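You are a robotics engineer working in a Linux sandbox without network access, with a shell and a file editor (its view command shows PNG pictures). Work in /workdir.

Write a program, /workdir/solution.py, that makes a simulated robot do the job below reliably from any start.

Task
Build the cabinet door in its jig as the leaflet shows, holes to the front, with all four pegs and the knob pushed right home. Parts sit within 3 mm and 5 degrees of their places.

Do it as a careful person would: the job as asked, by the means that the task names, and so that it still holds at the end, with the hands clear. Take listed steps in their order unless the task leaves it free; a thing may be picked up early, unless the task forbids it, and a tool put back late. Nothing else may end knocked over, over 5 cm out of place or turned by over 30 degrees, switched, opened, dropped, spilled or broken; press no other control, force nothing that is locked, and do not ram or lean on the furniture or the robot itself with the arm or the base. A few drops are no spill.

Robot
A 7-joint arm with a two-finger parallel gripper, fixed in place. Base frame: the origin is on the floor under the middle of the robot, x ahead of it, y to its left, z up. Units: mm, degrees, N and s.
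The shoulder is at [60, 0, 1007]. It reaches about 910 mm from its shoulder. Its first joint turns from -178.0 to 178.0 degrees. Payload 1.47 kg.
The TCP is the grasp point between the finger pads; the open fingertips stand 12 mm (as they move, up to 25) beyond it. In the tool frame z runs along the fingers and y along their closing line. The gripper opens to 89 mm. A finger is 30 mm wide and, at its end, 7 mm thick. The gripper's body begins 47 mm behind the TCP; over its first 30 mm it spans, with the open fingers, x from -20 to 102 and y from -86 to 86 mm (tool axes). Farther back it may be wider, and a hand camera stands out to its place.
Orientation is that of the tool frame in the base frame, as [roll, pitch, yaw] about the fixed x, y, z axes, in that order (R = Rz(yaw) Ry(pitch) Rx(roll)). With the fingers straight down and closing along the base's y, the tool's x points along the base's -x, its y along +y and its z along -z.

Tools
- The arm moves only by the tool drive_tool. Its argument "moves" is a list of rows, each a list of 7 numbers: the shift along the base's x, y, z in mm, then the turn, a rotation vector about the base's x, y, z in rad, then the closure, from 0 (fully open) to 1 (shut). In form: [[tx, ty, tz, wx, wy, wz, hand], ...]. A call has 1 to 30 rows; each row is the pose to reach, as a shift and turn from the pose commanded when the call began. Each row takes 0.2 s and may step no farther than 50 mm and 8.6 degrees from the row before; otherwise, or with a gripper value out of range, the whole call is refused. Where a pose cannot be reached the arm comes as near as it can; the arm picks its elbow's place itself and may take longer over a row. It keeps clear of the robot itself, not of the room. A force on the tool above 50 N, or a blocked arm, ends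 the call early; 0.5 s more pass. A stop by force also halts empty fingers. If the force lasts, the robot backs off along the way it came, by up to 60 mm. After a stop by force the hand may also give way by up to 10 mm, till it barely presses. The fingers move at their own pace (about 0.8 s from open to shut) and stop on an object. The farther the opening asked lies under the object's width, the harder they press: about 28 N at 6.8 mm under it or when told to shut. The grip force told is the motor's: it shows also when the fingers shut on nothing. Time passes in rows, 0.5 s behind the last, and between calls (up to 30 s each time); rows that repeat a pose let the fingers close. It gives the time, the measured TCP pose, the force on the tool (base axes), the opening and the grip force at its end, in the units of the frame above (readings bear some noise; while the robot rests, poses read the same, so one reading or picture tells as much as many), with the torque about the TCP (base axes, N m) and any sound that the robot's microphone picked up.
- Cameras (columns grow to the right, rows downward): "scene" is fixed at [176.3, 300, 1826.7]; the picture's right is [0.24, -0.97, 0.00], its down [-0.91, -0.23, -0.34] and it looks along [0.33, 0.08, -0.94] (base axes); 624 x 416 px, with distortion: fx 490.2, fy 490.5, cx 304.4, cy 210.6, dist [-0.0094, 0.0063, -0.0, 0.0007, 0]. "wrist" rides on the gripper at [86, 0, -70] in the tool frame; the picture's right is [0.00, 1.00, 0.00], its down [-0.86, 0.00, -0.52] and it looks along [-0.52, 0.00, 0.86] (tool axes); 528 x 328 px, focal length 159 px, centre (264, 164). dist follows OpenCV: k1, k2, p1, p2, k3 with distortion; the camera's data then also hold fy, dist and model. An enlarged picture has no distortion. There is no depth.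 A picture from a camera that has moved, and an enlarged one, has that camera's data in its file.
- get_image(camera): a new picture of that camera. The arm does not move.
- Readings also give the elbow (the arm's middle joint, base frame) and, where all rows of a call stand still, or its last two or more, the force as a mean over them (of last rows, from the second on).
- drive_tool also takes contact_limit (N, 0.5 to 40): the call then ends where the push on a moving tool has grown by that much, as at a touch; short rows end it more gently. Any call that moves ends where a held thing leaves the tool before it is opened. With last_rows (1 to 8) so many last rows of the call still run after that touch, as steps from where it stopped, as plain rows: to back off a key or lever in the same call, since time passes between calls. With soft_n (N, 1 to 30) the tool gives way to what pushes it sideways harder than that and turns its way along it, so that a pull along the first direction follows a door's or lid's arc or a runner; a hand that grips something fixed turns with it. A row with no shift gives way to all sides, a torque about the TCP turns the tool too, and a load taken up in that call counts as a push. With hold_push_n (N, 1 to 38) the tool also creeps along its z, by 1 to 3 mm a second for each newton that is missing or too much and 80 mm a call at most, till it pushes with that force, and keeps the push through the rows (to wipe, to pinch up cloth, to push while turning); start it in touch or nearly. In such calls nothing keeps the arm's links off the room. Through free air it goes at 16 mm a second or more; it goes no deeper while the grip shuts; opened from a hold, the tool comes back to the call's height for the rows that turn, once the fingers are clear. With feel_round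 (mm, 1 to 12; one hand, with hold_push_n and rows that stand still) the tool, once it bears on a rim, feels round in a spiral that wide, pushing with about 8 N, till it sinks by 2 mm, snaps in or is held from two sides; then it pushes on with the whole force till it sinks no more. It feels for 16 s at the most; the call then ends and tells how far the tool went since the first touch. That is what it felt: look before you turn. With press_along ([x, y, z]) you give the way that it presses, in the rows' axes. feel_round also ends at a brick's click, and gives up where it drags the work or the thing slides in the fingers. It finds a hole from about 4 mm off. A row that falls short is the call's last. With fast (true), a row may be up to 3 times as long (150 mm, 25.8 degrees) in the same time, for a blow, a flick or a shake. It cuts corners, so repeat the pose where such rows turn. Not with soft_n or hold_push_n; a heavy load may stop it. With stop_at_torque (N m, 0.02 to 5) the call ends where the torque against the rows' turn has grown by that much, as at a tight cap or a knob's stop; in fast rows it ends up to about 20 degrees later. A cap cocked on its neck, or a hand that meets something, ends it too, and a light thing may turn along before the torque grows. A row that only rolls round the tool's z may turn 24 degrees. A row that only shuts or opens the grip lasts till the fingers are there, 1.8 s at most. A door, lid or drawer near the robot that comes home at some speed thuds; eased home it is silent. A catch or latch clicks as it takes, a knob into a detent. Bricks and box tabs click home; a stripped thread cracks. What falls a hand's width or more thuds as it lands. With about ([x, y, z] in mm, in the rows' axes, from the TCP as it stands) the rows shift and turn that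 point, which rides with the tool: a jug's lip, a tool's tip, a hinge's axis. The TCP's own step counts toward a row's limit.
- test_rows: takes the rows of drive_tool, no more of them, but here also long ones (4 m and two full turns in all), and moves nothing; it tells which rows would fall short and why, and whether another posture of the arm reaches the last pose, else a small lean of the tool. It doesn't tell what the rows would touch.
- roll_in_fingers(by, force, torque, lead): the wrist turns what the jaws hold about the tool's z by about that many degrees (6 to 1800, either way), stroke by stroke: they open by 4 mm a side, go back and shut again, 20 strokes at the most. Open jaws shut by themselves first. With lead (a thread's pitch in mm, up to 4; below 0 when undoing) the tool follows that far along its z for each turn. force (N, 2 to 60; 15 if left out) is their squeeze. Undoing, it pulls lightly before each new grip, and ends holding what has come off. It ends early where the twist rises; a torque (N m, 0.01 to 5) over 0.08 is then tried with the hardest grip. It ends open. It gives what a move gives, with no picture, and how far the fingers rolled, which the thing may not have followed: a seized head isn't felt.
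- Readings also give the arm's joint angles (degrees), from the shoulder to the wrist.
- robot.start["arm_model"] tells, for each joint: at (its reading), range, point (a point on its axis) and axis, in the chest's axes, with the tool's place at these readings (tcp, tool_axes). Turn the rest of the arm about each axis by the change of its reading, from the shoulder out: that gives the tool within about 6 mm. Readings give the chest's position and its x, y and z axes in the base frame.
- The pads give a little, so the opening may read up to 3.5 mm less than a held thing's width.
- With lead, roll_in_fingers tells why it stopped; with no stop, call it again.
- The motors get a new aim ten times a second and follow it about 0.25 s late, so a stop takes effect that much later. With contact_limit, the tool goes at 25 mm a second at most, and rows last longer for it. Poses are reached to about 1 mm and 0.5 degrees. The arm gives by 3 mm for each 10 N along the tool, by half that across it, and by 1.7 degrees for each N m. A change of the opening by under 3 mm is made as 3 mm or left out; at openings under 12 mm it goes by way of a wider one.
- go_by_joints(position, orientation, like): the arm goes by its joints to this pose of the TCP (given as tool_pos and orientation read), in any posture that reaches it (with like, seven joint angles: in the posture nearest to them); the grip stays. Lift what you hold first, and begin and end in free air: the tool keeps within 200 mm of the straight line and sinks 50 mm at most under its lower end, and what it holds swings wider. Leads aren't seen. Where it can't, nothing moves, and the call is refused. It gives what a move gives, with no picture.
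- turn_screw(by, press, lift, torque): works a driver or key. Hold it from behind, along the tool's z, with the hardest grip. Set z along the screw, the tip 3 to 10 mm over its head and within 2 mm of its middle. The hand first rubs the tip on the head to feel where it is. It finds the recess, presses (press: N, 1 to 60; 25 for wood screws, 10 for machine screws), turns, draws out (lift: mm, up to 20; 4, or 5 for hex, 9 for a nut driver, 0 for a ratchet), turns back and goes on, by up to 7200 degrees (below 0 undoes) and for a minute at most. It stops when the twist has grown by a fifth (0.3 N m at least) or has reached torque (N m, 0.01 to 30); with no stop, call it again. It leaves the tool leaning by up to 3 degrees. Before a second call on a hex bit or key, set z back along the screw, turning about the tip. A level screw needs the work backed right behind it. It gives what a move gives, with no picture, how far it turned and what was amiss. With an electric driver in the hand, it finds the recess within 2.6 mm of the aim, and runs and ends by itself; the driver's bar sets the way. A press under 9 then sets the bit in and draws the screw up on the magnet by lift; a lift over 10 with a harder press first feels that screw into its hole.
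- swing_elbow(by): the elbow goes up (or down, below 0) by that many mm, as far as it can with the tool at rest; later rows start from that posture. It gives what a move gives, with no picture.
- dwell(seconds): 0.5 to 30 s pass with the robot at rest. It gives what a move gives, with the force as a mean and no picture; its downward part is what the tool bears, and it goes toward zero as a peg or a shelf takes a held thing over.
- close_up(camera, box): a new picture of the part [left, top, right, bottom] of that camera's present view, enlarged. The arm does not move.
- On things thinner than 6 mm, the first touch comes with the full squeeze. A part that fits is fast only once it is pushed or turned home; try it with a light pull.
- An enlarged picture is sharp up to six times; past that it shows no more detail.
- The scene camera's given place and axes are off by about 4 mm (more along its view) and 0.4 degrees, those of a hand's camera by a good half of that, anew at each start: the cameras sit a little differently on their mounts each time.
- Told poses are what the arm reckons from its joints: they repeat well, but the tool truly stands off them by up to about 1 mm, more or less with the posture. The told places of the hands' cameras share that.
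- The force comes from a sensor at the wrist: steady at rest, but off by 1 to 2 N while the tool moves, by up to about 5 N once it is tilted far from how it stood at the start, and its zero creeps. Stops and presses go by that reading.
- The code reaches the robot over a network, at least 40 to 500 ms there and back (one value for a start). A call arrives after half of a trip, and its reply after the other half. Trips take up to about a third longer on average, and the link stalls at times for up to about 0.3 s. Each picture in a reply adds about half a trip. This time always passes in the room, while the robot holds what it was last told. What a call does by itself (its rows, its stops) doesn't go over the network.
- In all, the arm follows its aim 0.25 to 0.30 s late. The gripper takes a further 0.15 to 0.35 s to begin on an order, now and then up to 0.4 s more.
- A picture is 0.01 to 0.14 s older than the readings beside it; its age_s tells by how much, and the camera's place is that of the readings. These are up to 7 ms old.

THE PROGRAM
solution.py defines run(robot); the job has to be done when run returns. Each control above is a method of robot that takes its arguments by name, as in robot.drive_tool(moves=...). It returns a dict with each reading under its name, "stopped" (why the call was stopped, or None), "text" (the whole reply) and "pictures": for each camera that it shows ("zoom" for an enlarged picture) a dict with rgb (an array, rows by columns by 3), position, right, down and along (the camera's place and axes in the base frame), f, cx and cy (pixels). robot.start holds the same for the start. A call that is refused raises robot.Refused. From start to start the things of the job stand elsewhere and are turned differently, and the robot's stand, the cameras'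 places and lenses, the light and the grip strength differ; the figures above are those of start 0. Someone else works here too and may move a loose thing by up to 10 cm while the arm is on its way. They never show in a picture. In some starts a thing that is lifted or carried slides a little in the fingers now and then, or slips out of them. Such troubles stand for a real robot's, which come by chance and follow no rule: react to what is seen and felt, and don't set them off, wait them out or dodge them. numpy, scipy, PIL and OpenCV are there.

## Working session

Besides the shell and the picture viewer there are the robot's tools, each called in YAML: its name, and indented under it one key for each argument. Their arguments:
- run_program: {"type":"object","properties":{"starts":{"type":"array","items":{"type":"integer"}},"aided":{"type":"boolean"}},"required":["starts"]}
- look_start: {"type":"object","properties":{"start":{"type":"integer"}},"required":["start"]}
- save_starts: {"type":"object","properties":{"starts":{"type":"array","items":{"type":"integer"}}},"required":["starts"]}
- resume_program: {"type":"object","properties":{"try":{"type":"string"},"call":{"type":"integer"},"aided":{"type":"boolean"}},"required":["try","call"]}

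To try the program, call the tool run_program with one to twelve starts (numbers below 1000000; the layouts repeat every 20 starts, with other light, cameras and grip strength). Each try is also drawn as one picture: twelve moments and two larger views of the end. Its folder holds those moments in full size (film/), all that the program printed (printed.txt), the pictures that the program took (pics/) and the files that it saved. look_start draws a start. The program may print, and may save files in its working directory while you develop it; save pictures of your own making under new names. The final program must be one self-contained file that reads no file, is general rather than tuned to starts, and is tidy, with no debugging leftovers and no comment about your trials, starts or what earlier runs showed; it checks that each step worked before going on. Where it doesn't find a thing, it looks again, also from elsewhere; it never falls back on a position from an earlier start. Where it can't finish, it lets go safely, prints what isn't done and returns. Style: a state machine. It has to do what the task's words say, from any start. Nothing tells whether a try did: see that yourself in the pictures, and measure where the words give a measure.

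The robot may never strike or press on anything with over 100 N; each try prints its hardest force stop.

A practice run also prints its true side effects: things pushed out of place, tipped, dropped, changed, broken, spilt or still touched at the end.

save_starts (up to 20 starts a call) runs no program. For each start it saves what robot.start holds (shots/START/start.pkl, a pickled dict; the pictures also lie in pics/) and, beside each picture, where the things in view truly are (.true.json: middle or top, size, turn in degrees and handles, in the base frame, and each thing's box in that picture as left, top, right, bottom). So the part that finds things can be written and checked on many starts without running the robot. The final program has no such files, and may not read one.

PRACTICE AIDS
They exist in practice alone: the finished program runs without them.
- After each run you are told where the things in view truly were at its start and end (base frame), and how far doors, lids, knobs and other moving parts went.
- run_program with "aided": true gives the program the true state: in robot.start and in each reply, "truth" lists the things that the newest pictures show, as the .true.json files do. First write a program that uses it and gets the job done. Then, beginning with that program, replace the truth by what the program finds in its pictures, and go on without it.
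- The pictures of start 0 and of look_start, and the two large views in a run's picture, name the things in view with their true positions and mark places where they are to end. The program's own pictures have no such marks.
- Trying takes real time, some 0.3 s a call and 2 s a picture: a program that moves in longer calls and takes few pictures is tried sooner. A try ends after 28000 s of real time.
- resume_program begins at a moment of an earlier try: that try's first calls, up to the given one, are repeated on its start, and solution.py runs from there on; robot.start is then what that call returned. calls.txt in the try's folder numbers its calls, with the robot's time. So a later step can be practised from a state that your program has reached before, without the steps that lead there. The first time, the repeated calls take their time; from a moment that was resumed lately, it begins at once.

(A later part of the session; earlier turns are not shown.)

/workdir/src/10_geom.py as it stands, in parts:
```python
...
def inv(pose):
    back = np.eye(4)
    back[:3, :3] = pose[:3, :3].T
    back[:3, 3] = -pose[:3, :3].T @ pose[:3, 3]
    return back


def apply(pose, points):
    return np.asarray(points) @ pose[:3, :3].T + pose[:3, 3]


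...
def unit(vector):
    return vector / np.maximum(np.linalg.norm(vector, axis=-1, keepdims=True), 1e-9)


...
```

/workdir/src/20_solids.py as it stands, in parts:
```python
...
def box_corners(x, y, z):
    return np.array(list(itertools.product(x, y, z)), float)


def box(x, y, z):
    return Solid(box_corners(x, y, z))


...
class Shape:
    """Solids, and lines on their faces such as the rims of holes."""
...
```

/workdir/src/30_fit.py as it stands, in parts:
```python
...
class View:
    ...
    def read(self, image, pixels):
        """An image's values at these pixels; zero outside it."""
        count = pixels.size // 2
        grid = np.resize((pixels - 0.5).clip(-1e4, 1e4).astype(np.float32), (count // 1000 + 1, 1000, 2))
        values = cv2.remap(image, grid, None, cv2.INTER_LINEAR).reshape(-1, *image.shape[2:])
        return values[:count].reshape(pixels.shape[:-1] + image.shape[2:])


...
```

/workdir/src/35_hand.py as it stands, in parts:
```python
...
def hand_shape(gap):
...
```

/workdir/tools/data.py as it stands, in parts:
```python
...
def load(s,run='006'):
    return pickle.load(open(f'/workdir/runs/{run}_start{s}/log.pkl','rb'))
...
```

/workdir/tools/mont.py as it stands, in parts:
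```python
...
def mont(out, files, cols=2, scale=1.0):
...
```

```bash
cd /workdir && cat src/60_bench.py src/70_build.py dev/draw.py dev/trace.py tools/data.py tools/ed.py tools/test_survey.py tools/mont.py tools/tri.py
```

```text
# ---------------------------------------------------------------------------
# What is known about the bench
# ---------------------------------------------------------------------------

SEEN = 0.4      # the support from which on a thing counts as seen


def level_doubt(thing, mm, degrees):
    """The doubt about a thing, along and about the base's axes."""
    return doubt(mm, degrees, frame(*thing.pose[:3, :3], [0, 0, 0]))


def sightings(views, shape, poses, others):
    """The things that the views show near these poses, the clearest first."""
    rated, found = [], []
    for pose in poses:
        thing = Thing(shape, pose)
        unsure = level_doubt(thing, [2.5, 2.5, 0.7], np.array([50, 50, 200]) / shape.radius)
        rated.append((measure(views, [thing], others, {thing: unsure}, 7).support, thing))
    for support, thing in sorted(rated, key=lambda entry: -entry[0]):
        if support > SEEN and thing.clearance(found, 0) > -2:
            found.append(thing)
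    return found


def search(views, shape, rests, area, others, count=1):
    """Up to `count` things of a shape that lie on an area, the clearest first."""
    spots = [entry for view in views for entry in itertools.islice(spot(view, shape, rests, area), 60)]
    vacant = (pose for _, pose in sorted(spots, key=lambda entry: -entry[0])
              if Thing(shape, pose).clearance(others, 0) > -2.5)
    found = sightings(views, shape, itertools.islice(vacant, 3 + 4 * count), others)
    return [thing for thing in found if thing.clearance(others, 0) > -2.5][:count]


def hollowness(views, thing, others):
    """Above zero if the views show dark where a thing should have holes and grooves; below if they don't."""
    total = 0.0
    for view, (middle, outward, across) in itertools.product(views, HOLLOWS.get(thing.shape, [])):
        points = apply(thing.pose, middle + np.outer([-6.8, 6.8, -1.5, 0, 1.5], across))
        pixels, depth = view.project(points)
        facing = unit(view.pose[:3, 3] - points[3]) @ thing.pose[:3, :3] @ outward
        if facing > max(0.2, 0.6 * depth[3] / view.focal[0]) and view.shows(points, others).all():
            light = view.read(view.image, pixels).mean(axis=1)
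            total += np.clip((light[:2].min() - light[2:].min()) / 6 - 1, -1, 1)
    return total


def turn_right_way(views, thing, others):
    """Give a thing half a turn if its holes and grooves then suit the views clearly better."""
    scores = [hollowness(views, Thing(thing.shape, thing.pose @ flip), others) for flip in HALF_TURNS]
    if max(scores) > scores[0] + 0.8:
        thing.pose = thing.pose @ HALF_TURNS[np.argmax(scores)]


class Bench:
    def __init__(self, jig):
        self.jig = jig
        self.top = patch(jig.pose, [-480, 680], [-230, 200])
        self.bounds = Thing(Shape([box(span(3000), [-230, 900], [-300, 0]),
                                   box(span(3000), [165, 900], [0, 270])]), jig.pose)
        self.fixtures = {JIG: jig}
        self.steps = leaflet()
        self.loose = []

    @property
    def door(self):
        return [step.part for step in self.steps if step.part]

    def things(self, but=None):
        return [thing for thing in [*self.fixtures.values(), *self.door, *self.loose] if thing is not but]

    def obstacles(self, but=None):
        return [self.bounds] + self.things(but)

    def missing(self, kind):
        return (sum(step.kind is kind for step in self.steps)
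                - sum(thing.shape is kind.shape for thing in self.things()))

    def find_fixtures(self, views):
        for shape in (RAIL_RACK, PANEL_RACK, TRAY):
            if shape not in self.fixtures:
                for fixture in search(views, shape, [UPRIGHT], self.top, self.things()):
                    self.fixtures[shape] = fixture
        return len(self.fixtures) == 4

    def slots(self, shape):
        """The poses in which a rack or the tray holds this shape."""
        if shape in (END_RAIL, MIDDLE_RAIL):
            rack = self.fixtures[RAIL_RACK].pose
            return [rack @ shift(0, y, 89) for y in ((-80, 80) if shape is END_RAIL else [0])]
        if shape is PANEL:
            return [self.fixtures[PANEL_RACK].pose @ side @ shift(0, 35, 68.5) for side in turns(Z, 4)]
        return [self.fixtures[TRAY].pose @ shift(82.5, 0, 32.5) @ turn(X, -90)] if shape is KNOB else []

    def usual_places(self, kind):
        """(rests, area) for where parts of a kind are laid out."""
        if kind is PEGS:
            return [(kind.rests, patch(self.fixtures[TRAY].pose @ shift(z=22), [-110, 50], span(30)))]
        if kind is KNOBS:
            return [(kind.rests, self.top)]
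        return [([UPRIGHT], self.top)] if kind in (HINGE_STILES, KNOB_STILES) else []

    def take_stock(self, views):
        """Add the parts that are missing, as far as the views show them."""
        def add(parts):
            for part in parts[:self.missing(kind)]:
                if kind is not KNOBS and part.pose[:3, 1] @ self.jig.pose[:3, 1] < 0:
                    part.pose = part.pose @ turn(Z, 180)
                turn_right_way(views, part, self.things())
                self.loose.append(part)

        for kind in dict.fromkeys(step.kind for step in self.steps):
            slots = [slot for slot in self.slots(kind.shape)
                     if self.missing(kind) and Thing(kind.shape, slot).clearance(self.loose, 0) > -2]
            add(sightings(views, kind.shape, slots, self.things()))
            for rests, area in self.usual_places(kind):
                if self.missing(kind):
                    add(search(views, kind.shape, rests, area, self.things(), self.missing(kind)))


# ---------------------------------------------------------------------------
# The job, as a state machine: each state returns the next one
# ---------------------------------------------------------------------------

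HOVER = 60.0


class Builder:
    def __init__(self, robot):
        self.arm = Arm(robot)
        self.eyes = Eyes(robot, self.arm)
        self.bench = self.step = self.part = None

    @property
    def seat(self):
        return self.bench.jig.pose @ self.step.seat

    def go(self, pose):
        self.arm.travel(pose, self.bench.obstacles(but=self.arm.held))

    def find_jig(self):
        arm, eyes = self.arm, self.eyes
        scene = eyes.whole['scene'].pose
        bearing = heading(scene[:3, 3] + scene[:3, 2] * (BENCH_TOP - scene[2, 3]) / scene[2, 2])
        unknown = [Thing(Shape([box(span(3000), span(3000), [0, 270])]), shift(z=BENCH_TOP))]
        for aside in (0, -40, 40, -80, 80):
            area = patch(turn(Z, bearing + aside - 90) @ shift(0, 560, BENCH_TOP), span(1100), span(700))
            arm.travel(area.pose @ shift(0, -20, 330) @ downward(180, -20), unknown)
            view = eyes.look('wrist', area.corners)
            view.mount.grey = np.array([np.percentile(view.tints[..., 0], 30), np.median(view.tints[..., 1])])
            for jig in search([view], JIG, [UPRIGHT], area, []):
                self.bench = Bench(jig)
                return self.calibrate
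        raise Trouble('the jig was not found')

    def calibrate(self):
        jig, views = self.bench.jig, []
        jig.pose = shift(*jig.place[:2], BENCH_TOP) @ turn(Z, heading(jig.pose[:3, 0]))
        for station in (shift(0, -50, 170) @ downward(180, -25), shift(0, -20, 150) @ downward(180),
                        shift(-20, 0, 170) @ downward(-90)):
            self.go(jig.pose @ station)
            views += [self.eyes.look('wrist', apply(jig.pose, box_corners(span(170, x), [-40, 45], [0, 80])))
                      for x in (-85, 85)]
        doubts = {jig: doubt([3, 3, 0.7], [0, 0, 0.6]), views[0].mount: doubt([2, 2, 3], 0.3)}
        if measure(views, [jig], [], doubts, 10).support < SEEN:
            raise Trouble('the jig was not found')
        self.bench = Bench(jig)
        self.arm.drive(shift(z=100) @ self.arm.aim)
        return self.survey

    def survey(self):
        bench = self.bench
        self.go(bench.jig.pose @ shift(40, -120, 300) @ downward(180, -25))
        views = [self.eyes.look('wrist', apply(bench.jig.pose, box_corners(span(460, x), [-230, 70], [0])))
                 for x in (-230, 60, 350)]
        if not bench.find_fixtures(views):
            raise Trouble('the racks were not found')
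        bench.take_stock(views)
        self.go(bench.jig.pose @ shift(330, -140, 300) @ downward(-90))
        view = self.eyes.look('scene', apply(bench.jig.pose, box_corners([-280, 170], [-100, 45], [0, 100])))
        measure([view], bench.things(), bench.things(), {view.mount: doubt([3, 3, 6], 0.35)}, 22)
        return self.choose

    def choose(self):
        self.step = next((step for step in self.bench.steps if not step.part), None)
        return self.pick if self.step else None

    def opening(self, pose, width, others):
        """The widest useful opening with which the hand gets to a pose, or None."""
        for room in (16, 10, 5):
            gap = max(width + room, 13)
            if all(self.arm.hand(pose @ shift(z=-back), size).clearance(others, 1) >= 1
                   for back, size in ((0, gap), (0, width), (12, gap), (30, gap), (HOVER, gap))):
                return gap
        return None

    def before_seat(self, distance):
        return self.seat @ shift(*(-distance * self.step.kind.way))

    def fitting_grips(self):
        """The grips with which the present step can be done, the best first."""
        kind, rated = self.step.kind, []
        for rank, grip in enumerate(kind.grips):
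            postures = self.arm.kinematics.postures(self.before_seat(kind.mouths[0] + 7) @ grip.pose)
            if postures and self.opening(self.seat @ grip.pose, grip.width, self.bench.obstacles()):
                rated.append((postures[0][0] + 4 * rank, grip))
        return [grip for _, grip in sorted(rated, key=lambda entry: entry[0])]

    def plan(self, parts):
        kind = self.step.kind
        for grip in self.fitting_grips():
            options = []
            for part, symmetry in itertools.product(parts, kind.symmetries):
                pose = part.pose @ symmetry @ grip.pose
                gap = pose[2, 2] < -0.65 and self.opening(pose, grip.width, self.bench.obstacles(but=part))
                for strain, _ in self.arm.kinematics.postures(pose)[:1] if gap else []:
                    options.append((strain - 2 * gap + 100 * abs(pose[2, 1]) + apart(pose, self.seat @ grip.pose)[1] / 2,
                                    part, symmetry, gap))
            if options:
                _, part, symmetry, gap = min(options, key=lambda option: option[0])
                part.pose = part.pose @ symmetry
                return part, grip, gap
        raise Trouble('there is no grip')

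    def pick(self):
        arm, bench = self.arm, self.bench
        part, grip, gap = self.plan([part for part in bench.loose if part.shape is self.step.kind.shape])
        self.go(part.pose @ grip.pose @ shift(z=-HOVER))
        view = self.eyes.look('wrist', part.corners)
        part.pose = sightings([view], part.shape, [part.pose], bench.things(but=part))[0].pose
        part, grip, gap = self.plan([part])
        arm.set_gap(gap)
        arm.drive(part.pose @ grip.pose @ shift(z=-35), 15)
        if not arm.drive(part.pose @ grip.pose, limit=8):
            raise Trouble('the fingers met something')
        arm.set_gap(0)
        arm.held, arm.in_hand = part, inv(arm.pose) @ part.pose
        self.part, self.grip = part, grip
        arm.in_hand = inv(grip.pose)
        arm.drive(shift(z=35) @ arm.aim, 10)
        return self.fit

    def align(self, out):
        arm, part, kind = self.arm, self.part, self.step.kind
        pose = self.seat @ shift(*(-out * kind.way))
        hosts = self.bench.door or [self.bench.jig]
        for _ in range(3):
            arm.drive(pose @ inv(arm.in_hand), limit=6)
            points = np.vstack([part.corners, apply(self.seat, part.shape.corners)])
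            views = [self.eyes.look(camera, points, 20) for camera in ('wrist', 'scene')]
            doubts = {part: doubt([2.5, 0.5, 2.5], [0.3, 2, 0.3], inv(arm.in_hand) @ shift(z=12))}
            for view, mm in zip(views, (1, 2)):
                view.mount = copy.copy(view.mount)
                doubts[view.mount] = doubt(mm, 0.15, inv(view.pose) @ self.seat)
            before = part.pose
            measure(views, [part, *hosts], self.bench.things(), doubts, 7)
            arm.in_hand = inv(arm.pose) @ part.pose
            if np.abs(part.corners - apply(before, part.shape.corners)).max() < 1:
                break
        arm.drive(pose @ inv(arm.in_hand))

    def fit(self):
        arm, kind = self.arm, self.step.kind
        self.go(self.before_seat(kind.mouths[0] + 7) @ shift(y=-50) @ self.grip.pose)
        for mouth in kind.mouths:
            self.align(mouth + 7)
        arm.drive(self.seat @ shift(*(3 * kind.way)) @ inv(arm.in_hand), limit=6)
        for limit in (14, 30):
            arm.drive(self.seat @ shift(*(22 * kind.way)) @ inv(arm.in_hand), pace=2, limit=limit)
        arm.set_gap(self.grip.width + 14)
        arm.held = None
        self.bench.loose.remove(self.part)
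        self.step.part, self.part.pose = self.part, self.seat
        arm.drive(arm.aim @ shift(z=-HOVER), 15)
        arm.set_gap(60)
        view = self.eyes.look('wrist', self.part.corners, 20)
        return self.choose


def run(robot):
    builder = Builder(robot)
    state = builder.find_jig
    while state:
        state = state()
def overlay(view, traced, things=None, scale=1, grid=True):
    im = cv2.resize(np.ascontiguousarray(view.rgb[..., ::-1]), None, fx=scale, fy=scale, interpolation=cv2.INTER_CUBIC)
    for t in traced:
        tr = Trace(view, t, things if things is not None else traced, 1.0)
        if not tr.count: continue
        w = (tr.strengths*np.exp(-0.25*(tr.offsets/tr.blur[:,None])**2)).max(1)
        for p, x in zip(tr.pixels, w):
            cv2.circle(im, tuple(int(round(c*16)) for c in (p*scale-0.5)), 16, (0,255,0) if x>0.3 else (0,0,255), -1, cv2.LINE_AA, 4)
    return im


# ======================= dev tracing (not part of the program) =======================
import pickle, time, traceback, sys, re
np.set_printoptions(precision=2, suppress=True, linewidth=200)
_REC = open('rec.pkl', 'wb'); _LOG = open('log.txt', 'w'); _B = [None]; _N = [0]; _CALLS = [0]; _TRUTH = [None]; _PICS = []
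NAMES = {id(v): k for k, v in list(globals().items()) if isinstance(v, Shape)}
def log(*a):
    print(*a, file=_LOG); _LOG.flush()
def _J():
    b = _B[0]
    return b.bench.jig.pose if b and b.bench else np.eye(4)
def _name(t):
    return NAMES.get(id(getattr(t, 'shape', None)), 'mount')
def _truth(r):
    if r.get('truth'):
        J = _J(); old = _TRUTH[0] or set()
        now = {'%s %s y%.0f t%.0f' % (t['name'], apply(inv(J), t['centre']).round(1), (t['yaw'] - heading(J[:3, 0]) + 180) % 360 - 180, t.get('tilt', -1)) for t in r['truth'] if 'centre' in t}
        for s in sorted(now - old): log('      TRUE', s)
        _TRUTH[0] = old | now
_call = Arm.call
def call(self, control, **a):
    _CALLS[0] += 1
    r = _call(self, control, **a)
    J = _J()
    pickle.dump((control, a, r), _REC); _REC.flush()
    if 'tool_pos' in r and control not in ('close_up', 'get_image'):
        extra = ''
        if control == 'drive_tool':
            m = np.array(a['moves'][-1]); extra = 'n%d %s r%.1f %s' % (len(a['moves']), m[:3] @ J[:3, :3], np.degrees(np.linalg.norm(m[3:6])), {k: v for k, v in a.items() if k != 'moves'} or '')
        known = ('time', 'tool_pos', 'orientation', 'ft_force', 'moment', 'finger_gap', 'gripper_force', 'joint angles', 'elbow', 'chest', 'mean', 'joints allow')
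        text = ' / '.join(l for l in r['text'].splitlines() if not l.startswith(known))
        text = re.sub('the force on the tool changed by as much as was asked[^/]*', 'touch ', text)
        log('   #%d t%.0f' % (_CALLS[0], r['time']), control[:5], extra, '->', apply(inv(J), r['tool_pos']).round(1), 'F', (np.array(r['ft_force']) @ J[:3, :3]).round(1), 'gap', r['finger_gap'], text[:260])
    _truth(r)
    return r
Arm.call = call
_measure = measure
def measure(views, traced, things, doubts, reach, **kw):
    before = {u: u.pose for u in doubts}
    f = _measure(views, traced, things, doubts, reach, **kw)
    stack = [fr.name for fr in traceback.extract_stack()]
    if {'search', 'take_stock', 'evidence'} & set(stack): return f
    _N[0] += 1; J = _J(); out = []
    for u, p in before.items():
        if isinstance(u, Mount):
            v = next(v for v in views if v.mount is u); c = traced[0].place
            out.append('cam %s' % ((apply(v.pose @ inv(v.told @ p), c) - c) @ J[:3, :3]))
        else:
            out.append('%s at %s d %s %s' % (_name(u), apply(inv(J), u.place).round(1), (u.place - p[:3, 3]) @ J[:3, :3], six_of(u.pose @ inv(p))[3:] @ J[:3, :3]))
    log('  M%03d %s sup %.2f n %d' % (_N[0], stack[-2], f.support, f.count), ' | '.join(out))
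    ims = [overlay(v, traced, things) for v in views[:4]]
    h = max(i.shape[0] for i in ims)
    cv2.imwrite('m%03d.jpg' % _N[0], np.hstack([np.pad(i, ((0, h - i.shape[0]), (0, 0), (0, 0))) for i in ims]), [1, 92])
    return f
_init = Builder.__init__
def init(self, robot):
    _init(self, robot); _B[0] = self; pickle.dump(robot.start, _REC)
Builder.__init__ = init
def _wrap(name):
    f = getattr(Builder, name)
    @functools.wraps(f)
    def g(self, *a, **k):
        log('==', name, self.step.name if self.step else '', 'cpu %.0f' % time.process_time())
        try: return f(self, *a, **k)
        except Trouble as t:
            log('!! TROUBLE', t); raise
        except Exception:
            log('!! CRASH', traceback.format_exc()); raise
    setattr(Builder, name, g)
for _n in 'find_jig calibrate survey pick fit press check set_down inspect recover finish give_up look_around carry release'.split():
    if hasattr(Builder, _n): _wrap(_n)
import pickle, glob, sys, time
sys.path.insert(0,'/workdir/tools')
from mont import mont
for f in sorted(glob.glob('/workdir/src/*.py'))+['/workdir/dev/draw.py']:
    exec(compile(open(f).read(),f,'exec'))
np.set_printoptions(precision=2,suppress=True,linewidth=160)
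def load(s,run='006'):
    return pickle.load(open(f'/workdir/runs/{run}_start{s}/log.pkl','rb'))
STARTS=[1,6,7,8,10,12,14,17]
import json
def pics(run):
    out=[]
    for f in sorted(glob.glob(f'/workdir/runs/{run}/pics/*_zoom.json')):
        j=json.load(open(f)); j['rgb']=cv2.imread(f[:-4]+'png')[...,::-1]; out.append(j)
    return out
def record(run):
    f=open(f'/workdir/runs/{run}/rec.pkl','rb'); out=[]
    try:
        while True: out.append(pickle.load(f))
    except EOFError: return out
class EndOfRecord(BaseException): pass
class Replay:
    class Refused(Exception): pass
    def __init__(self,run):
        r=record(run); self.start=r[0]; self.calls=r[1:]; self.k=0
    def __getattr__(self,name):
        def f(**a):
            if self.k>=len(self.calls): raise EndOfRecord()
            c,_,reply=self.calls[self.k]; self.k+=1
            assert c==name,(self.k,c,name)
            return reply
        return f
def sub(f,a,b,n=1):
    f='/workdir/'+f
    s=open(f).read(); assert a in s,(f,a); open(f,'w').write(s.replace(a,b) if n==0 else s.replace(a,b,n))
exec(open('/workdir/tools/data.py').read())
NAMES={id(v):k for k,v in list(globals().items()) if isinstance(v,Shape)}
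_m=measure; last={}
def measure(views,traced,*a):
    f=_m(views,traced,*a); traced[0].sup=f.support; return f
for s in map(int,sys.argv[1:]):
    m=Mount()
    if s==0:
        V=[View(p,m) for p in pics('010_start0')]; J=turn(Z,-45)@shift(0,685,740); cal=V[1:7]; over=V[7:10]; T=[]
    else:
        d=load(s); J=d['J']; T=d['truth']
        V=[View(e['pic'],m,[Thing(hand_shape(89),e['tool'])]) for e in d['log']]
        cal=[v for v,e in zip(V,d['log']) if e['name']=='jig']; over=V[1:4]
    v=V[0]; m.grey=np.array([np.percentile(v.tints[...,0],30),np.median(v.tints[...,1])])
    jig=Thing(JIG,J); t=time.time()
    measure(cal,[jig],[],{jig:doubt([3,3,.7],[0,0,.6]),m:doubt([2,2,3],.3)},10)
    b=Bench(jig); ok=b.find_fixtures(over)
    if ok: b.take_stock(over)
    print(s,ok,len(b.loose),'%.0fs'%(time.time()-t))
    print('   ',' | '.join('%s %.2f %s e%.0f'%(NAMES[id(t.shape)][:7],t.sup,np.r_[apply(inv(J),t.place)[:2],heading((inv(J)@t.pose)[:3,0])].round().astype(int),min([99]+[np.linalg.norm(t.place-x['centre']) for x in T]) if t in b.loose else 0) for t in b.things()))
import sys, cv2, numpy as np
def mont(out, files, cols=2, scale=1.0):
    ims=[cv2.imread(f) if isinstance(f,str) else f for f in files]
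    ims=[cv2.resize(i,None,fx=scale,fy=scale,interpolation=cv2.INTER_CUBIC if scale>1 else cv2.INTER_AREA) for i in ims]
    h=max(i.shape[0] for i in ims); w=max(i.shape[1] for i in ims)
    rows=(len(ims)+cols-1)//cols
    M=np.zeros((rows*h,cols*w,3),np.uint8)
    for k,i in enumerate(ims):
        M[k//cols*h:k//cols*h+i.shape[0],k%cols*w:k%cols*w+i.shape[1]]=i
    cv2.imwrite(out,M)
if __name__=='__main__':
    mont(sys.argv[1],sys.argv[4:],int(sys.argv[2]),float(sys.argv[3]))
import json,numpy as np
from scipy.spatial.transform import Rotation as Rot
B=Rot.from_euler('z',-45,degrees=True).as_matrix()
def ray(f,x,y):
    c=json.load(open(f+'.json'))
    d=np.array(c['along'])+np.array(c['right'])*(x-c['cx'])/c['f']+np.array(c['down'])*(y-c['cy'])/c['f']
    return B.T@np.array(c['position']),B.T@d/np.linalg.norm(d)
def tri(*rs):
    A=sum(np.eye(3)-np.outer(d,d) for o,d in rs); b=sum((np.eye(3)-np.outer(d,d))@o for o,d in rs)
    return np.linalg.solve(A,b).round(1)
def onp(r,ax,val):
    o,d=r; return (o+d*(val-o[ax])/d[ax]).round(1)
```

View /workdir/start0/pics/000_scene.png

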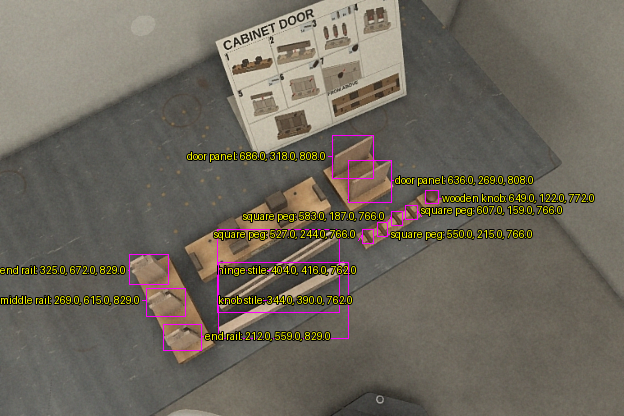

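```bash
cd /workdir && cat /tmp/b.py; ls runs runs/012_start8 | head -80; ls runs/012_start8/film
```

```text
exec(open('/workdir/tools/data.py').read())
L=pickle.load(open('/tmp/scene.pkl','rb')); ims=[]
for rgb,pose,f,c,p,g,j in [L[k] for k in (1,2,4,6,9,13,17,20,23)]:
    im=np.ascontiguousarray(rgb[...,::-1])
    for e in hand_shape(round(g)).edges:
        l=apply(inv(pose)@p,e); q=l[:,:2]/l[:,2:]*f+c
        cv2.line(im,tuple(q[0].astype(int)),tuple(q[1].astype(int)),(0,200,0),1,cv2.LINE_AA)
    ims.append(im)
mont('/workdir/v/a.png',ims,3,0.9)
runs:
002_start0
003_start0
004_start0
004_start3
004_start4
005_start5
006_start1
006_start10
006_start12
006_start14
006_start17
006_start6
006_start7
006_start8
007_start0
008_start0
009_start0
010_start0
011_start0
012_start8

runs/012_start8:
calls.txt
film
film.png
log.txt
m001.jpg
m002.jpg
m003.jpg
m004.jpg
m005.jpg
m006.jpg
m007.jpg
m008.jpg
m009.jpg
m010.jpg
m011.jpg
m012.jpg
m013.jpg
m014.jpg
m015.jpg
m016.jpg
m017.jpg
m018.jpg
m019.jpg
m020.jpg
m021.jpg
m022.jpg
m023.jpg
m024.jpg
m025.jpg
m026.jpg
m027.jpg
m028.jpg
m029.jpg
m030.jpg
m031.jpg
m032.jpg
m033.jpg
m034.jpg
m035.jpg
m036.jpg
m037.jpg
m038.jpg
pics
printed.txt
rec.pkl
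solution.py
00_0s.png
01_41s.png
02_66s.png
03_89s.png
04_114s.png
05_143s.png
06_191s.png
07_243s.png
08_301s.png
09_378s.png
10_469s.png
11_576s.png
```

```bash
cd /workdir && grep -v TRUE runs/012_start8/log.txt | cut -c1-190 | sed -n 20,75p
```

```text
   #25 t55 drive n4 [ 0.  0. 35.] r0.0  -> [ -1.8 -95.9  83.2] F [ 0.1 -0.1 -1.1] gap 18.8 
== fit hinge stile cpu 17
   #26 t57 go_by  -> [ -0.4 -50.3 134.5] F [ 0.   0.  -0.9] gap 18.8 
   #27 t60 drive n2 [ 0. 50.  0.] r0.0 {'contact_limit': 6.0} -> [ -0.6  -0.1 134.7] F [ 0.3  0.  -1. ] gap 18.8 
  M004 align sup 0.62 n 502 HINGE_STILE at [ -0.2   0.1 109. ] d [ 0.39  0.29 -0.27] [-0.15  0.07 -0.06] | cam [0.27 0.21 0.18] | cam [ 0.48 -0.36  1.59]
   #30 t63 drive n1 [-0.42 -0.37  0.26] r0.2  -> [ -0.2  -0.3 135.5] F [ 0.1 -0.8 -1.3] gap 18.8 
   #31 t66 drive n3 [  0.  -0. -50.] r0.0 {'contact_limit': 6.0} -> [-0.3 -0.3 88.2] F [-0.1 -1.3  1.1] gap 18.8 stopped in row 3: touch 
   #32 t68 drive n12 [  0.   0. -22.] r0.0 {'contact_limit': 14.0} -> [-0.3 -0.5 88.1] F [ 0.1 -1.3  0.6] gap 18.8 stopped in row 6: touch 
   #33 t72 drive n11 [  0.    0.  -21.9] r0.0 {'contact_limit': 30.0} -> [-0.3 -0.1 77.4] F [ -0.2 -11.   19. ] gap 18.8 
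   #34 t74 drive n1 [0. 0. 0.] r0.0  -> [-0.7  0.3 76.5] F [0.  0.  0.4] gap 33.6 
   #35 t76 drive n4 [-0.07 -0.16 60.  ] r0.0  -> [ -0.8  -1.5 125.9] F [-0.1 -0.1 -0.2] gap 33.6 
   #36 t78 drive n1 [0. 0. 0.] r0.0  -> [ -0.8  -0.8 126.3] F [-0.1 -0.2  0.3] gap 60.4 
== pick left rail cpu 17
   #38 t80 drive n4 [ 0.    0.   80.71] r0.0  -> [ -0.3  -0.9 206.3] F [0.4 0.  0.2] gap 60.4 
   #39 t82 go_by  -> [-245.6 -141.4  207.4] F [0.1 0.1 0.6] gap 60.4 
  M005 sightings sup 0.80 n 158 END_RAIL at [-244.5 -140.9   89.2] d [ 0.82 -0.96  0.28] [-0.1   0.13 -0.44]
   #41 t85 drive n1 [0. 0. 0.] r0.0  -> [-245.5 -140.   207.1] F [ 0.1 -0.1  0.3] gap 34.4 
   #42 t86 drive n2 [  1.05  -0.76 -24.72] r0.5  -> [-244.2 -140.5  181.6] F [ 0.  -0.1  0.3] gap 34.4 
   #43 t89 drive n2 [ -0.07  -0.01 -35.  ] r0.0 {'contact_limit': 8.0} -> [-244.3 -140.8  147.1] F [-0.4 -0.4  0.4] gap 34.4 
   #44 t90 drive n1 [0. 0. 0.] r0.0  -> [-244.1 -140.9  147.4] F [-0.1 -0.4  0.7] gap 18.8 
   #45 t92 drive n4 [-0.  0. 35.] r0.0  -> [-244.8 -141.4  182.2] F [ 0.1 -0.3 -0.5] gap 18.8 
== fit left rail cpu 18
   #46 t94 drive n5 [  0.    -0.   110.75] r0.0  -> [-244.1 -140.7  293.2] F [ 0.  -0.1 -0.3] gap 18.8 
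   #47 t97 go_by  -> [-128.9  -50.8  292.8] F [-0.1 -0.1 -0.4] gap 18.8 
   #48 t100 drive n5 [  0.   0. -60.] r0.0  -> [-128.   -49.8  233.8] F [-0.1 -0.5 -0.5] gap 18.8 
   #49 t103 drive n2 [ 0. 50.  0.] r0.0 {'contact_limit': 6.0} -> [-127.8    0.2  233.3] F [ 0.1 -0.1 -0.3] gap 18.8 
  M006 align sup 0.70 n 394 END_RAIL at [-127.3    0.4  175.4] d [0.53 0.41 0.06] [-0.03  0.02 -0.05] | cam [ 1.06 -0.05 -0.24] | cam [ 0.7  -0.68  0.36]
   #52 t105 drive n1 [-0.54 -0.44 -0.06] r0.1  -> [-128.2   -0.5  233. ] F [ 0.3 -0.1 -0.4] gap 19.2 
   #53 t108 drive n2 [ -0.  -0. -38.] r0.0 {'contact_limit': 6.0} -> [-128.2    0.2  198.5] F [ 0.2 -1.2  5.3] gap 19.2 
   #54 t110 drive n10 [ -0.   0. -19.] r0.0 {'contact_limit': 14.0} -> [-128.     0.4  198.2] F [ 0.2 -0.5  0.5] gap 19.2 stopped in row 7: touch 
   #55 t114 drive n12 [ -0.     0.   -22.33] r0.0 {'contact_limit': 30.0} -> [-128.7    1.3  189.9] F [ 1.1 -5.8 19.5] gap 19.2 
   #56 t116 drive n1 [0. 0. 0.] r0.0  -> [-129.5    1.7  189.8] F [0.1 0.2 0.5] gap 33.2 
   #57 t118 drive n4 [-0.02 -0.04 60.  ] r0.0  -> [-127.8   -0.5  234.9] F [ 0.1 -0.1  0.5] gap 33.2 
   #58 t119 drive n1 [0. 0. 0.] r0.0  -> [-127.8   -0.3  235.7] F [ 0.1 -0.1  0.6] gap 60.4 
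== pick middle rail cpu 18
   #60 t122 go_by  -> [-245.3  -60.3  236.1] F [-0.8 -0.3  1. ] gap 60.4 
   #61 t123 drive n2 [  0.     0.   -28.94] r0.0  -> [-245.3  -59.6  207.8] F [-0.1 -0.2  0.9] gap 60.4 
  M007 sightings sup 0.67 n 222 MIDDLE_RAIL at [-245.2  -60.6   89.3] d [ 0.2  -0.86  0.33] [-0.1  -0.03  0.08]
   #63 t126 drive n1 [0. 0. 0.] r0.0  -> [-245.1  -59.9  207.2] F [ 0.  -0.3  0.8] gap 35.1 
   #64 t127 drive n2 [  0.09  -0.64 -24.67] r0.1  -> [-244.9  -60.6  182.5] F [ 0.  -0.1  0.6] gap 35.1 
   #65 t130 drive n2 [ -0.07   0.03 -35.  ] r0.0 {'contact_limit': 8.0} -> [-245.2  -60.6  147.6] F [-0.1 -0.1  0.6] gap 35.1 
   #66 t131 drive n1 [0. 0. 0.] r0.0  -> [-245.1  -60.7  147.9] F [-0.1 -0.   0.6] gap 18.8 
   #67 t133 drive n4 [ 0.  0. 35.] r0.0  -> [-245.1  -60.8  183. ] F [ 0.  -0.3 -0.2] gap 18.8 
== fit middle rail cpu 18
   #68 t135 drive n4 [ 0.   -0.   80.67] r0.0  -> [-245.   -61.   262.5] F [-0.4 -0.1  0. ] gap 18.8 
   #69 t138 go_by  -> [ -1.2 -49.8 262.8] F [-0.1 -0.1 -0.1] gap 18.8 
   #70 t140 drive n2 [  0.   0. -30.] r0.0  -> [ -0.7 -50.3 232.6] F [-0.3 -0.3  0. ] gap 18.8 
   #71 t143 drive n2 [ 0. 50.  0.] r0.0 {'contact_limit': 6.0} -> [ -0.3   0.2 232.8] F [-0.1 -0.3 -0.1] gap 18.8 
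  M008 align sup 0.69 n 415 MIDDLE_RAIL at [ -1.4   0.4 170.9] d [-0.85  0.21 -4.01] [-0.06  0.69  0.01] | cam [ 0.19 -0.1   0.56] | cam [-0.65  0.08  0.39]
   #74 t146 drive n1 [ 0.09 -0.28  4.02] r0.7 {'contact_limit': 6.0} -> [  0.2   0.  237. ] F [ 0.1 -0.1 -0.4] gap 18.8 
  M009 align sup 0.67 n 423 MIDDLE_RAIL at [ -0.2   0.3 174.2] d [-0.09 -0.09 -0.84] [-0.09 -0.08  0.04] | cam [0.15 0.04 0.08] | cam [-0.59  0.02  0.62]
   #77 t149 drive n1 [ 0.18 -0.01  0.84] r0.1  -> [  0.3  -0.1 237.8] F [ 0.   0.  -0.2] gap 18.8 
   #78 t152 drive n2 [  0.  -0. -38.] r0.0 {'contact_limit': 6.0} -> [  0.2   0.3 203.5] F [ 0.1 -0.4  0.9] gap 18.8 stopped in row 2: touch 
   #79 t154 drive n12 [  0.    0.  -22.7] r0.0 {'contact_limit': 14.0} -> [  0.1   0.7 203.4] F [-0.3 -0.3  0.7] gap 19.2 stopped in row 7: touch 
   #80 t158 drive n12 [  0.    0.  -22.6] r0.0 {'contact_limit': 30.0} -> [  0.3   1.9 195.1] F [-0.8 -5.7 21. ] gap 19.2 
   #81 t160 drive n1 [0. 0. 0.] r0.0  -> [  0.    2.6 194.9] F [-0.2 -0.2  0.7] gap 33.2 
```

```bash
cd /workdir && cat > /tmp/b.py <<'EOF'
exec(open('/workdir/tools/data.py').read())
L=pickle.load(open('/tmp/scene.pkl','rb')); ims=[]
extra=Shape([box([-68,-25],[18,62],[-95,-140])])
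for rgb,pose,f,c,p,g,j in [L[k] for k in (1,4,9,13,17,23)]:
    im=np.ascontiguousarray(rgb[...,::-1])
    for sh,col in ((hand_shape(round(g)),(0,200,0)),(extra,(0,0,255))):
      for e in sh.edges:
        l=apply(inv(pose)@p,e); q=l[:,:2]/l[:,2:]*f+c
        cv2.line(im,tuple(q[0].astype(int)),tuple(q[1].astype(int)),col,1,cv2.LINE_AA)
    ims.append(im)
mont('/workdir/v/a.png',ims,3,0.9)
EOF
python3 /tmp/b.py
```

```text
(no output)
```

View /workdir/v/a.png

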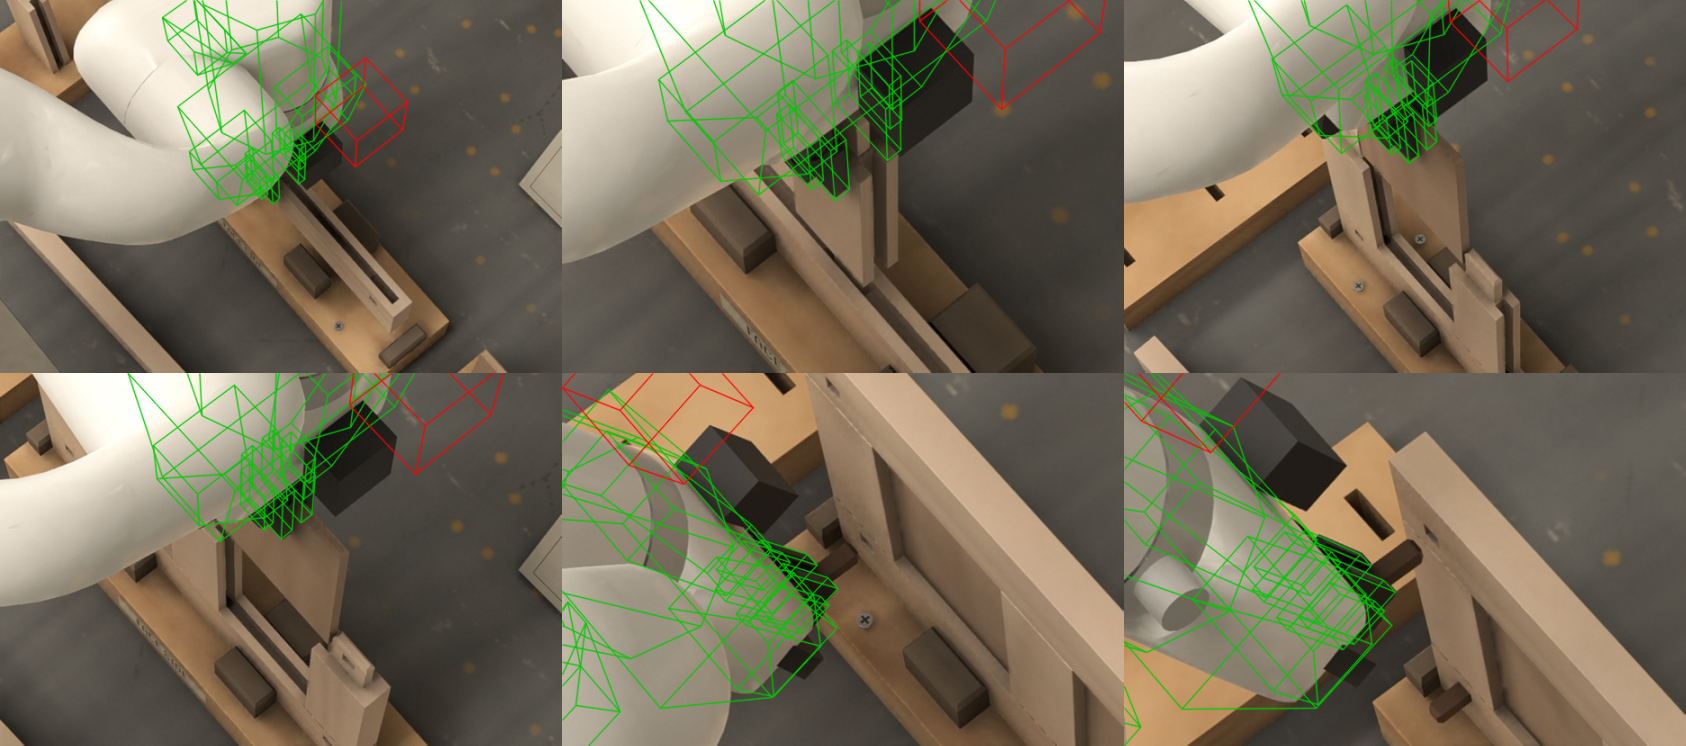

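```bash
cd /workdir && cat > /tmp/b.py <<'EOF'
exec(open('/workdir/tools/data.py').read())
L=pickle.load(open('/tmp/scene.pkl','rb')); ims=[]
for k in (4,13,17,23):
    rgb,pose,f,c,p,g,j=L[k]
    im=np.ascontiguousarray(rgb[...,::-1]); im=(255*(im/255.)**0.6).astype(np.uint8)
    print(k,g,apply(inv(p),pose[:3,3]))
    ims.append(im)
mont('/workdir/v/a.png',ims,2,1)
EOF
python3 /tmp/b.py
```

```text
4 18.8 [-332.23 -238.32 -877.16]
13 6.1 [-276.13 -251.62 -788.34]
17 8.0 [ -266.89  -454.61 -1009.8 ]
23 8.0 [-206.92 -455.51 -881.99]
```

View /workdir/v/a.png

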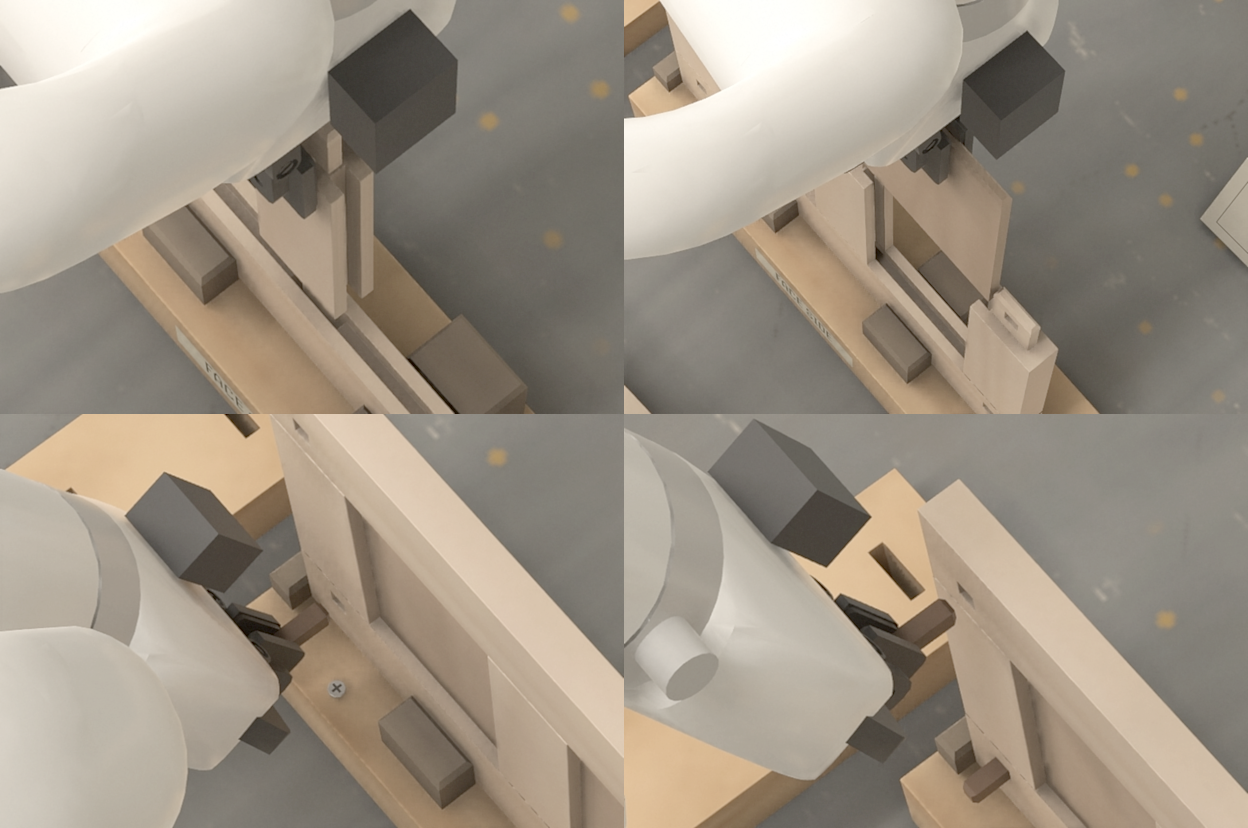

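View /workdir/runs/012_start8/film/09_378s.png

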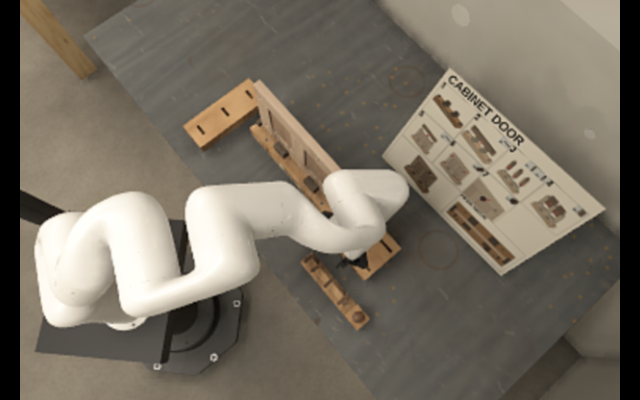

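```bash
cd /workdir && cat > /tmp/b.py <<'EOF'
exec(open('/workdir/tools/data.py').read())
from scipy.optimize import least_squares
L=pickle.load(open('/tmp/scene.pkl','rb'))
P={4:np.array([(329,74),(410,9),(457,60),(375,123),(375,172),(456,109)]),
13:np.array([(963,83),(1028,31),(1064,71),(999,122),(997,158),(1061,107)])-[624,0],
17:np.array([(125,515),(165,472),(220,537),(180,578),(262,550),(222,591),(207,488)])-[0,414],
23:np.array([(709,469),(755,419),(819,490),(773,540),(870,517),(825,567),(806,447)])-[624,414]}
def res(b):
    C=box_corners(b[0:2],b[2:4],b[4:6]); r=[]
    for k,pts in P.items():
        rgb,pose,f,c,p,g,j=L[k]
        l=apply(inv(pose)@p,C); q=l[:,:2]/l[:,2:]*f+c
        d=q[None]-pts[:,None]; i=np.linalg.norm(d,axis=2).argmin(1)
        r+=list(d[np.arange(len(pts)),i].ravel())
    return np.array(r)
best=[]
for t in np.arange(-80,200,10.):
    o=np.array([-45,20,-100])+t*unit(np.array([-280,-350,-880.]))
    for dx in (-15,0,15):
      for dy in (-20,0,20):
        b0=np.array([o[0]-15+dx,o[0]+15+dx,o[1]-20+dy,o[1]+20+dy,o[2]-20,o[2]+20])
        s=least_squares(res,b0); best.append((s.cost,s.x))
best.sort(key=lambda e:e[0]); print(best[0])
EOF
python3 /tmp/b.py
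```

```text
(np.float64(142.0732059260682), array([ -54.38,  -33.01,  -15.32,   17.32, -113.67,  -80.16]))
```

```bash
cd /workdir && grep -v TRUE runs/012_start8/log.txt | cut -c1-170 | awk '/== fit .* peg/{p=1} /== pick/{p=0} p' | grep -E "==|M0|limit" | sed 's/drive//; s/contact_limit/cl/'; grep TRUE runs/012_start8/log.txt | tail -14
```

```text
== fit lower left peg cpu 24
   #207 t401  n2 [ 0. 50.  0.] r0.0 {'cl': 6.0} -> [-127.1  -58.7   86.5] F [-0.4  0.3  0.6] gap 8.0 
  M026 align sup 0.59 n 480 PEG at [-126.2  -33.    69.7] d [ 0.79  0.68 -0.77] [ 0.21  0.01 -0.14] | cam [ 0.87 -0.02 -0.34] | cam [ 1.05 -0.48  0.4 ]
   #210 t404  n1 [-0.73 -0.62  0.86] r0.3 {'cl': 6.0} -> [-128.6  -58.7   86.5] F [-0.3  0.3  0.6] gap 8.0 
  M027 align sup 0.58 n 480 PEG at [-127.7  -33.1   69.7] d [ 0.02 -0.18  0.07] [-0.03  0.03  0.03] | cam [ 0.57  0.2  -0.21] | cam [ 0.73 -0.22 -0.64]
   #214 t409  n2 [ 0. 25. -0.] r0.0 {'cl': 6.0} -> [-128.5  -46.9   86. ] F [-0.3  1.8  0.2] gap 8.0 stopped in row 2: touch 
   #215 t412  n16 [-0.   31.86  0.  ] r0.0 {'cl': 14.0} -> [-128.7  -35.3   86. ] F [ 0.1 -1.3  0.7] gap 8.0 stopped in row 11: touch 
   #216 t415  n11 [ 0.   20.26  0.  ] r0.0 {'cl': 30.0} -> [-128.   -33.3   85.3] F [ 0.4 -3.7  0.4] gap 8.0 stopped in row 10: touch 
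== fit lower right peg cpu 26
   #233 t455  n3 [ 0. 50.  0.] r0.0 {'cl': 6.0} -> [127.6 -58.7  85.3] F [-0.2  0.1  0.5] gap 8.0 
  M029 align sup 0.60 n 398 PEG at [128.1 -33.   66.4] d [ 0.64  0.64 -3.33] [-3.56 -0.    0.04] | cam [ 0.8  -0.01 -0.24] | cam [0.49 0.13 1.69]
   #236 t458  n1 [-0.67 -1.76  1.69] r3.6 {'cl': 6.0} -> [126.4 -60.3  87.1] F [-0.4  0.4  0.4] gap 8.0 
  M030 align sup 0.60 n 413 PEG at [127.1 -33.2  68.9] d [-0.05  0.26 -0.93] [-1.75  0.03 -0.02] | cam [ 0.48 -0.36 -0.3 ] | cam [0.43 0.16 1.52]
   #239 t461  n1 [ 0.06 -0.8   0.09] r1.7 {'cl': 6.0} -> [127.1 -61.4  87.2] F [-0.3  0.4  0.5] gap 8.0 
  M031 align sup 0.62 n 407 PEG at [127.8 -33.9  70. ] d [ 0.05 -0.04  0.26] [-0.19  0.05  0.1 ] | cam [ 0.41  0.63 -0.16] | cam [0.51 0.12 1.63]
   #243 t466  n1 [ 0. 25.  0.] r0.0 {'cl': 6.0} -> [127.3 -48.1  86.1] F [ 0.4  2.8 -1. ] gap 8.0 stopped in row 1: touch 
   #244 t469  n16 [ 0.   30.93  0.  ] r0.0 {'cl': 14.0} -> [127.2 -36.6  86.2] F [ 0.  -1.4  0.9] gap 8.0 stopped in row 11: touch 
   #245 t472  n10 [ 0.   19.47  0.  ] r0.0 {'cl': 30.0} -> [126.5 -33.9  85.1] F [ 0.1 -3.  -0.1] gap 8.0 stopped in row 10: touch 
== fit upper left peg cpu 28
   #259 t504  n2 [ 0. 50.  0.] r0.0 {'cl': 6.0} -> [-126.9  -58.7  227.1] F [-0.2  0.4  0.8] gap 8.0 
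  M033 align sup 0.64 n 407 PEG at [-126.1  -32.   209.4] d [ 0.85  1.63 -1.2 ] [-0.04 -0.01 -0.1 ] | cam [ 1.03  0.89 -0.22] | cam [ 0.65  0.22 -0.62]
   #262 t507  n1 [-0.8  -1.64  1.19] r0.1 {'cl': 6.0} -> [-128.7  -60.6  227.4] F [-0.4 -0.1  0.4] gap 8.0 
  M034 align sup 0.67 n 398 PEG at [-127.4  -33.7  210.8] d [0.53 0.26 1.19] [ 0.26  0.03 -0.02] | cam [ 1.12  0.62 -0.54] | cam [ 0.68  0.21 -0.63]
   #265 t510  n1 [-0.54 -0.18 -1.07] r0.3 {'cl': 6.0} -> [-128.5  -60.5  226.6] F [-0.4 -0.   0.4] gap 8.0 
  M035 align sup 0.66 n 399 PEG at [-127.4  -33.7  209.7] d [-0.18 -0.12 -0.33] [0.03 0.03 0.18] | cam [ 1.    0.79 -0.4 ] | cam [ 0.71  0.2  -0.59]
   #269 t514  n2 [ 0. 25.  0.] r0.0 {'cl': 6.0} -> [-128.5  -36.2  227.1] F [-1.1 -2.8  2.1] gap 8.0 
   #270 t518  n10 [-0. 19.  0.] r0.0 {'cl': 14.0} -> [-129.2  -25.6  227.6] F [-0.3 -6.4  2.9] gap 8.0 stopped in row 10: touch 
   #271 t520  n5 [-0.    9.33 -0.  ] r0.0 {'cl': 30.0} -> [-129.4  -21.3  227.5] F [  0.8 -20.1   6.2] gap 8.0 
== fit upper right peg cpu 30
   #285 t555  n2 [ 0. 50.  0.] r0.0 {'cl': 6.0} -> [126.6 -58.7 227.5] F [-0.6 -0.4  0.7] gap 8.0 
  M037 align sup 0.54 n 480 PEG at [128.6 -33.  210.5] d [1.82 0.72 1.04] [ 0.14 -0.05 -0.07] | cam [ 1.53  0.16 -0.29] | cam [1.13 0.3  1.04]
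   #288 t557  n1 [-1.78 -0.68 -0.97] r0.2 {'cl': 6.0} -> [126.  -59.4 226.9] F [-0.5 -0.2  0.6] gap 8.0 
  M038 align sup 0.55 n 479 PEG at [128.  -33.8 209.6] d [ 0.14 -0.18 -0.31] [-0.18 -0.01  0.19] | cam [ 1.59  0.19 -0.27] | cam [1.15 0.33 0.97]
   #292 t562  n2 [ 0. 25. -0.] r0.0 {'cl': 6.0} -> [125.3 -38.9 228. ] F [ 0.  -0.3  1.9] gap 8.0 stopped in row 2: touch 
   #293 t566  n12 [ 0.   23.77  0.  ] r0.0 {'cl': 14.0} -> [126.1 -23.9 228.3] F [-0.8 -5.1  4.4] gap 8.0 stopped in row 12: touch 
   #294 t568  n5 [-0.    8.85  0.  ] r0.0 {'cl': 30.0} -> [126.5 -20.3 228.4] F [ -1.6 -19.3   7.4] gap 8.0 
      TRUE door panel [ 62.4   6.7 140.3] y0 t84
      TRUE door panel [-63.5   5.  140.3] y0 t85
      TRUE end rail [126.7   7.5 140.3] y-180 t96
      TRUE knob stile [ -1.3  13.6 218.3] y1 t85
      TRUE square peg [-128.5   -0.8  211.3] y1 t86
      TRUE square peg [126.    4.  211.3] y0 t88
      TRUE middle rail [ -0.6   4.4 140.3] y0 t87
      TRUE square peg [-129.2   -3.   211.3] y0 t88
      TRUE square peg [126.   -1.7 211.3] y0 t88
      TRUE knob stile [ -1.3  -0.5 218.3] y0 t90
      TRUE middle rail [ -0.6  -1.2 140.3] y0 t90
      TRUE square peg [126.  -10.2 210.3] y0 t91
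      TRUE square peg [-128.5  -12.1  210.3] y0 t91
      TRUE square peg [126.7 -10.9 210.3] y0 t92
```

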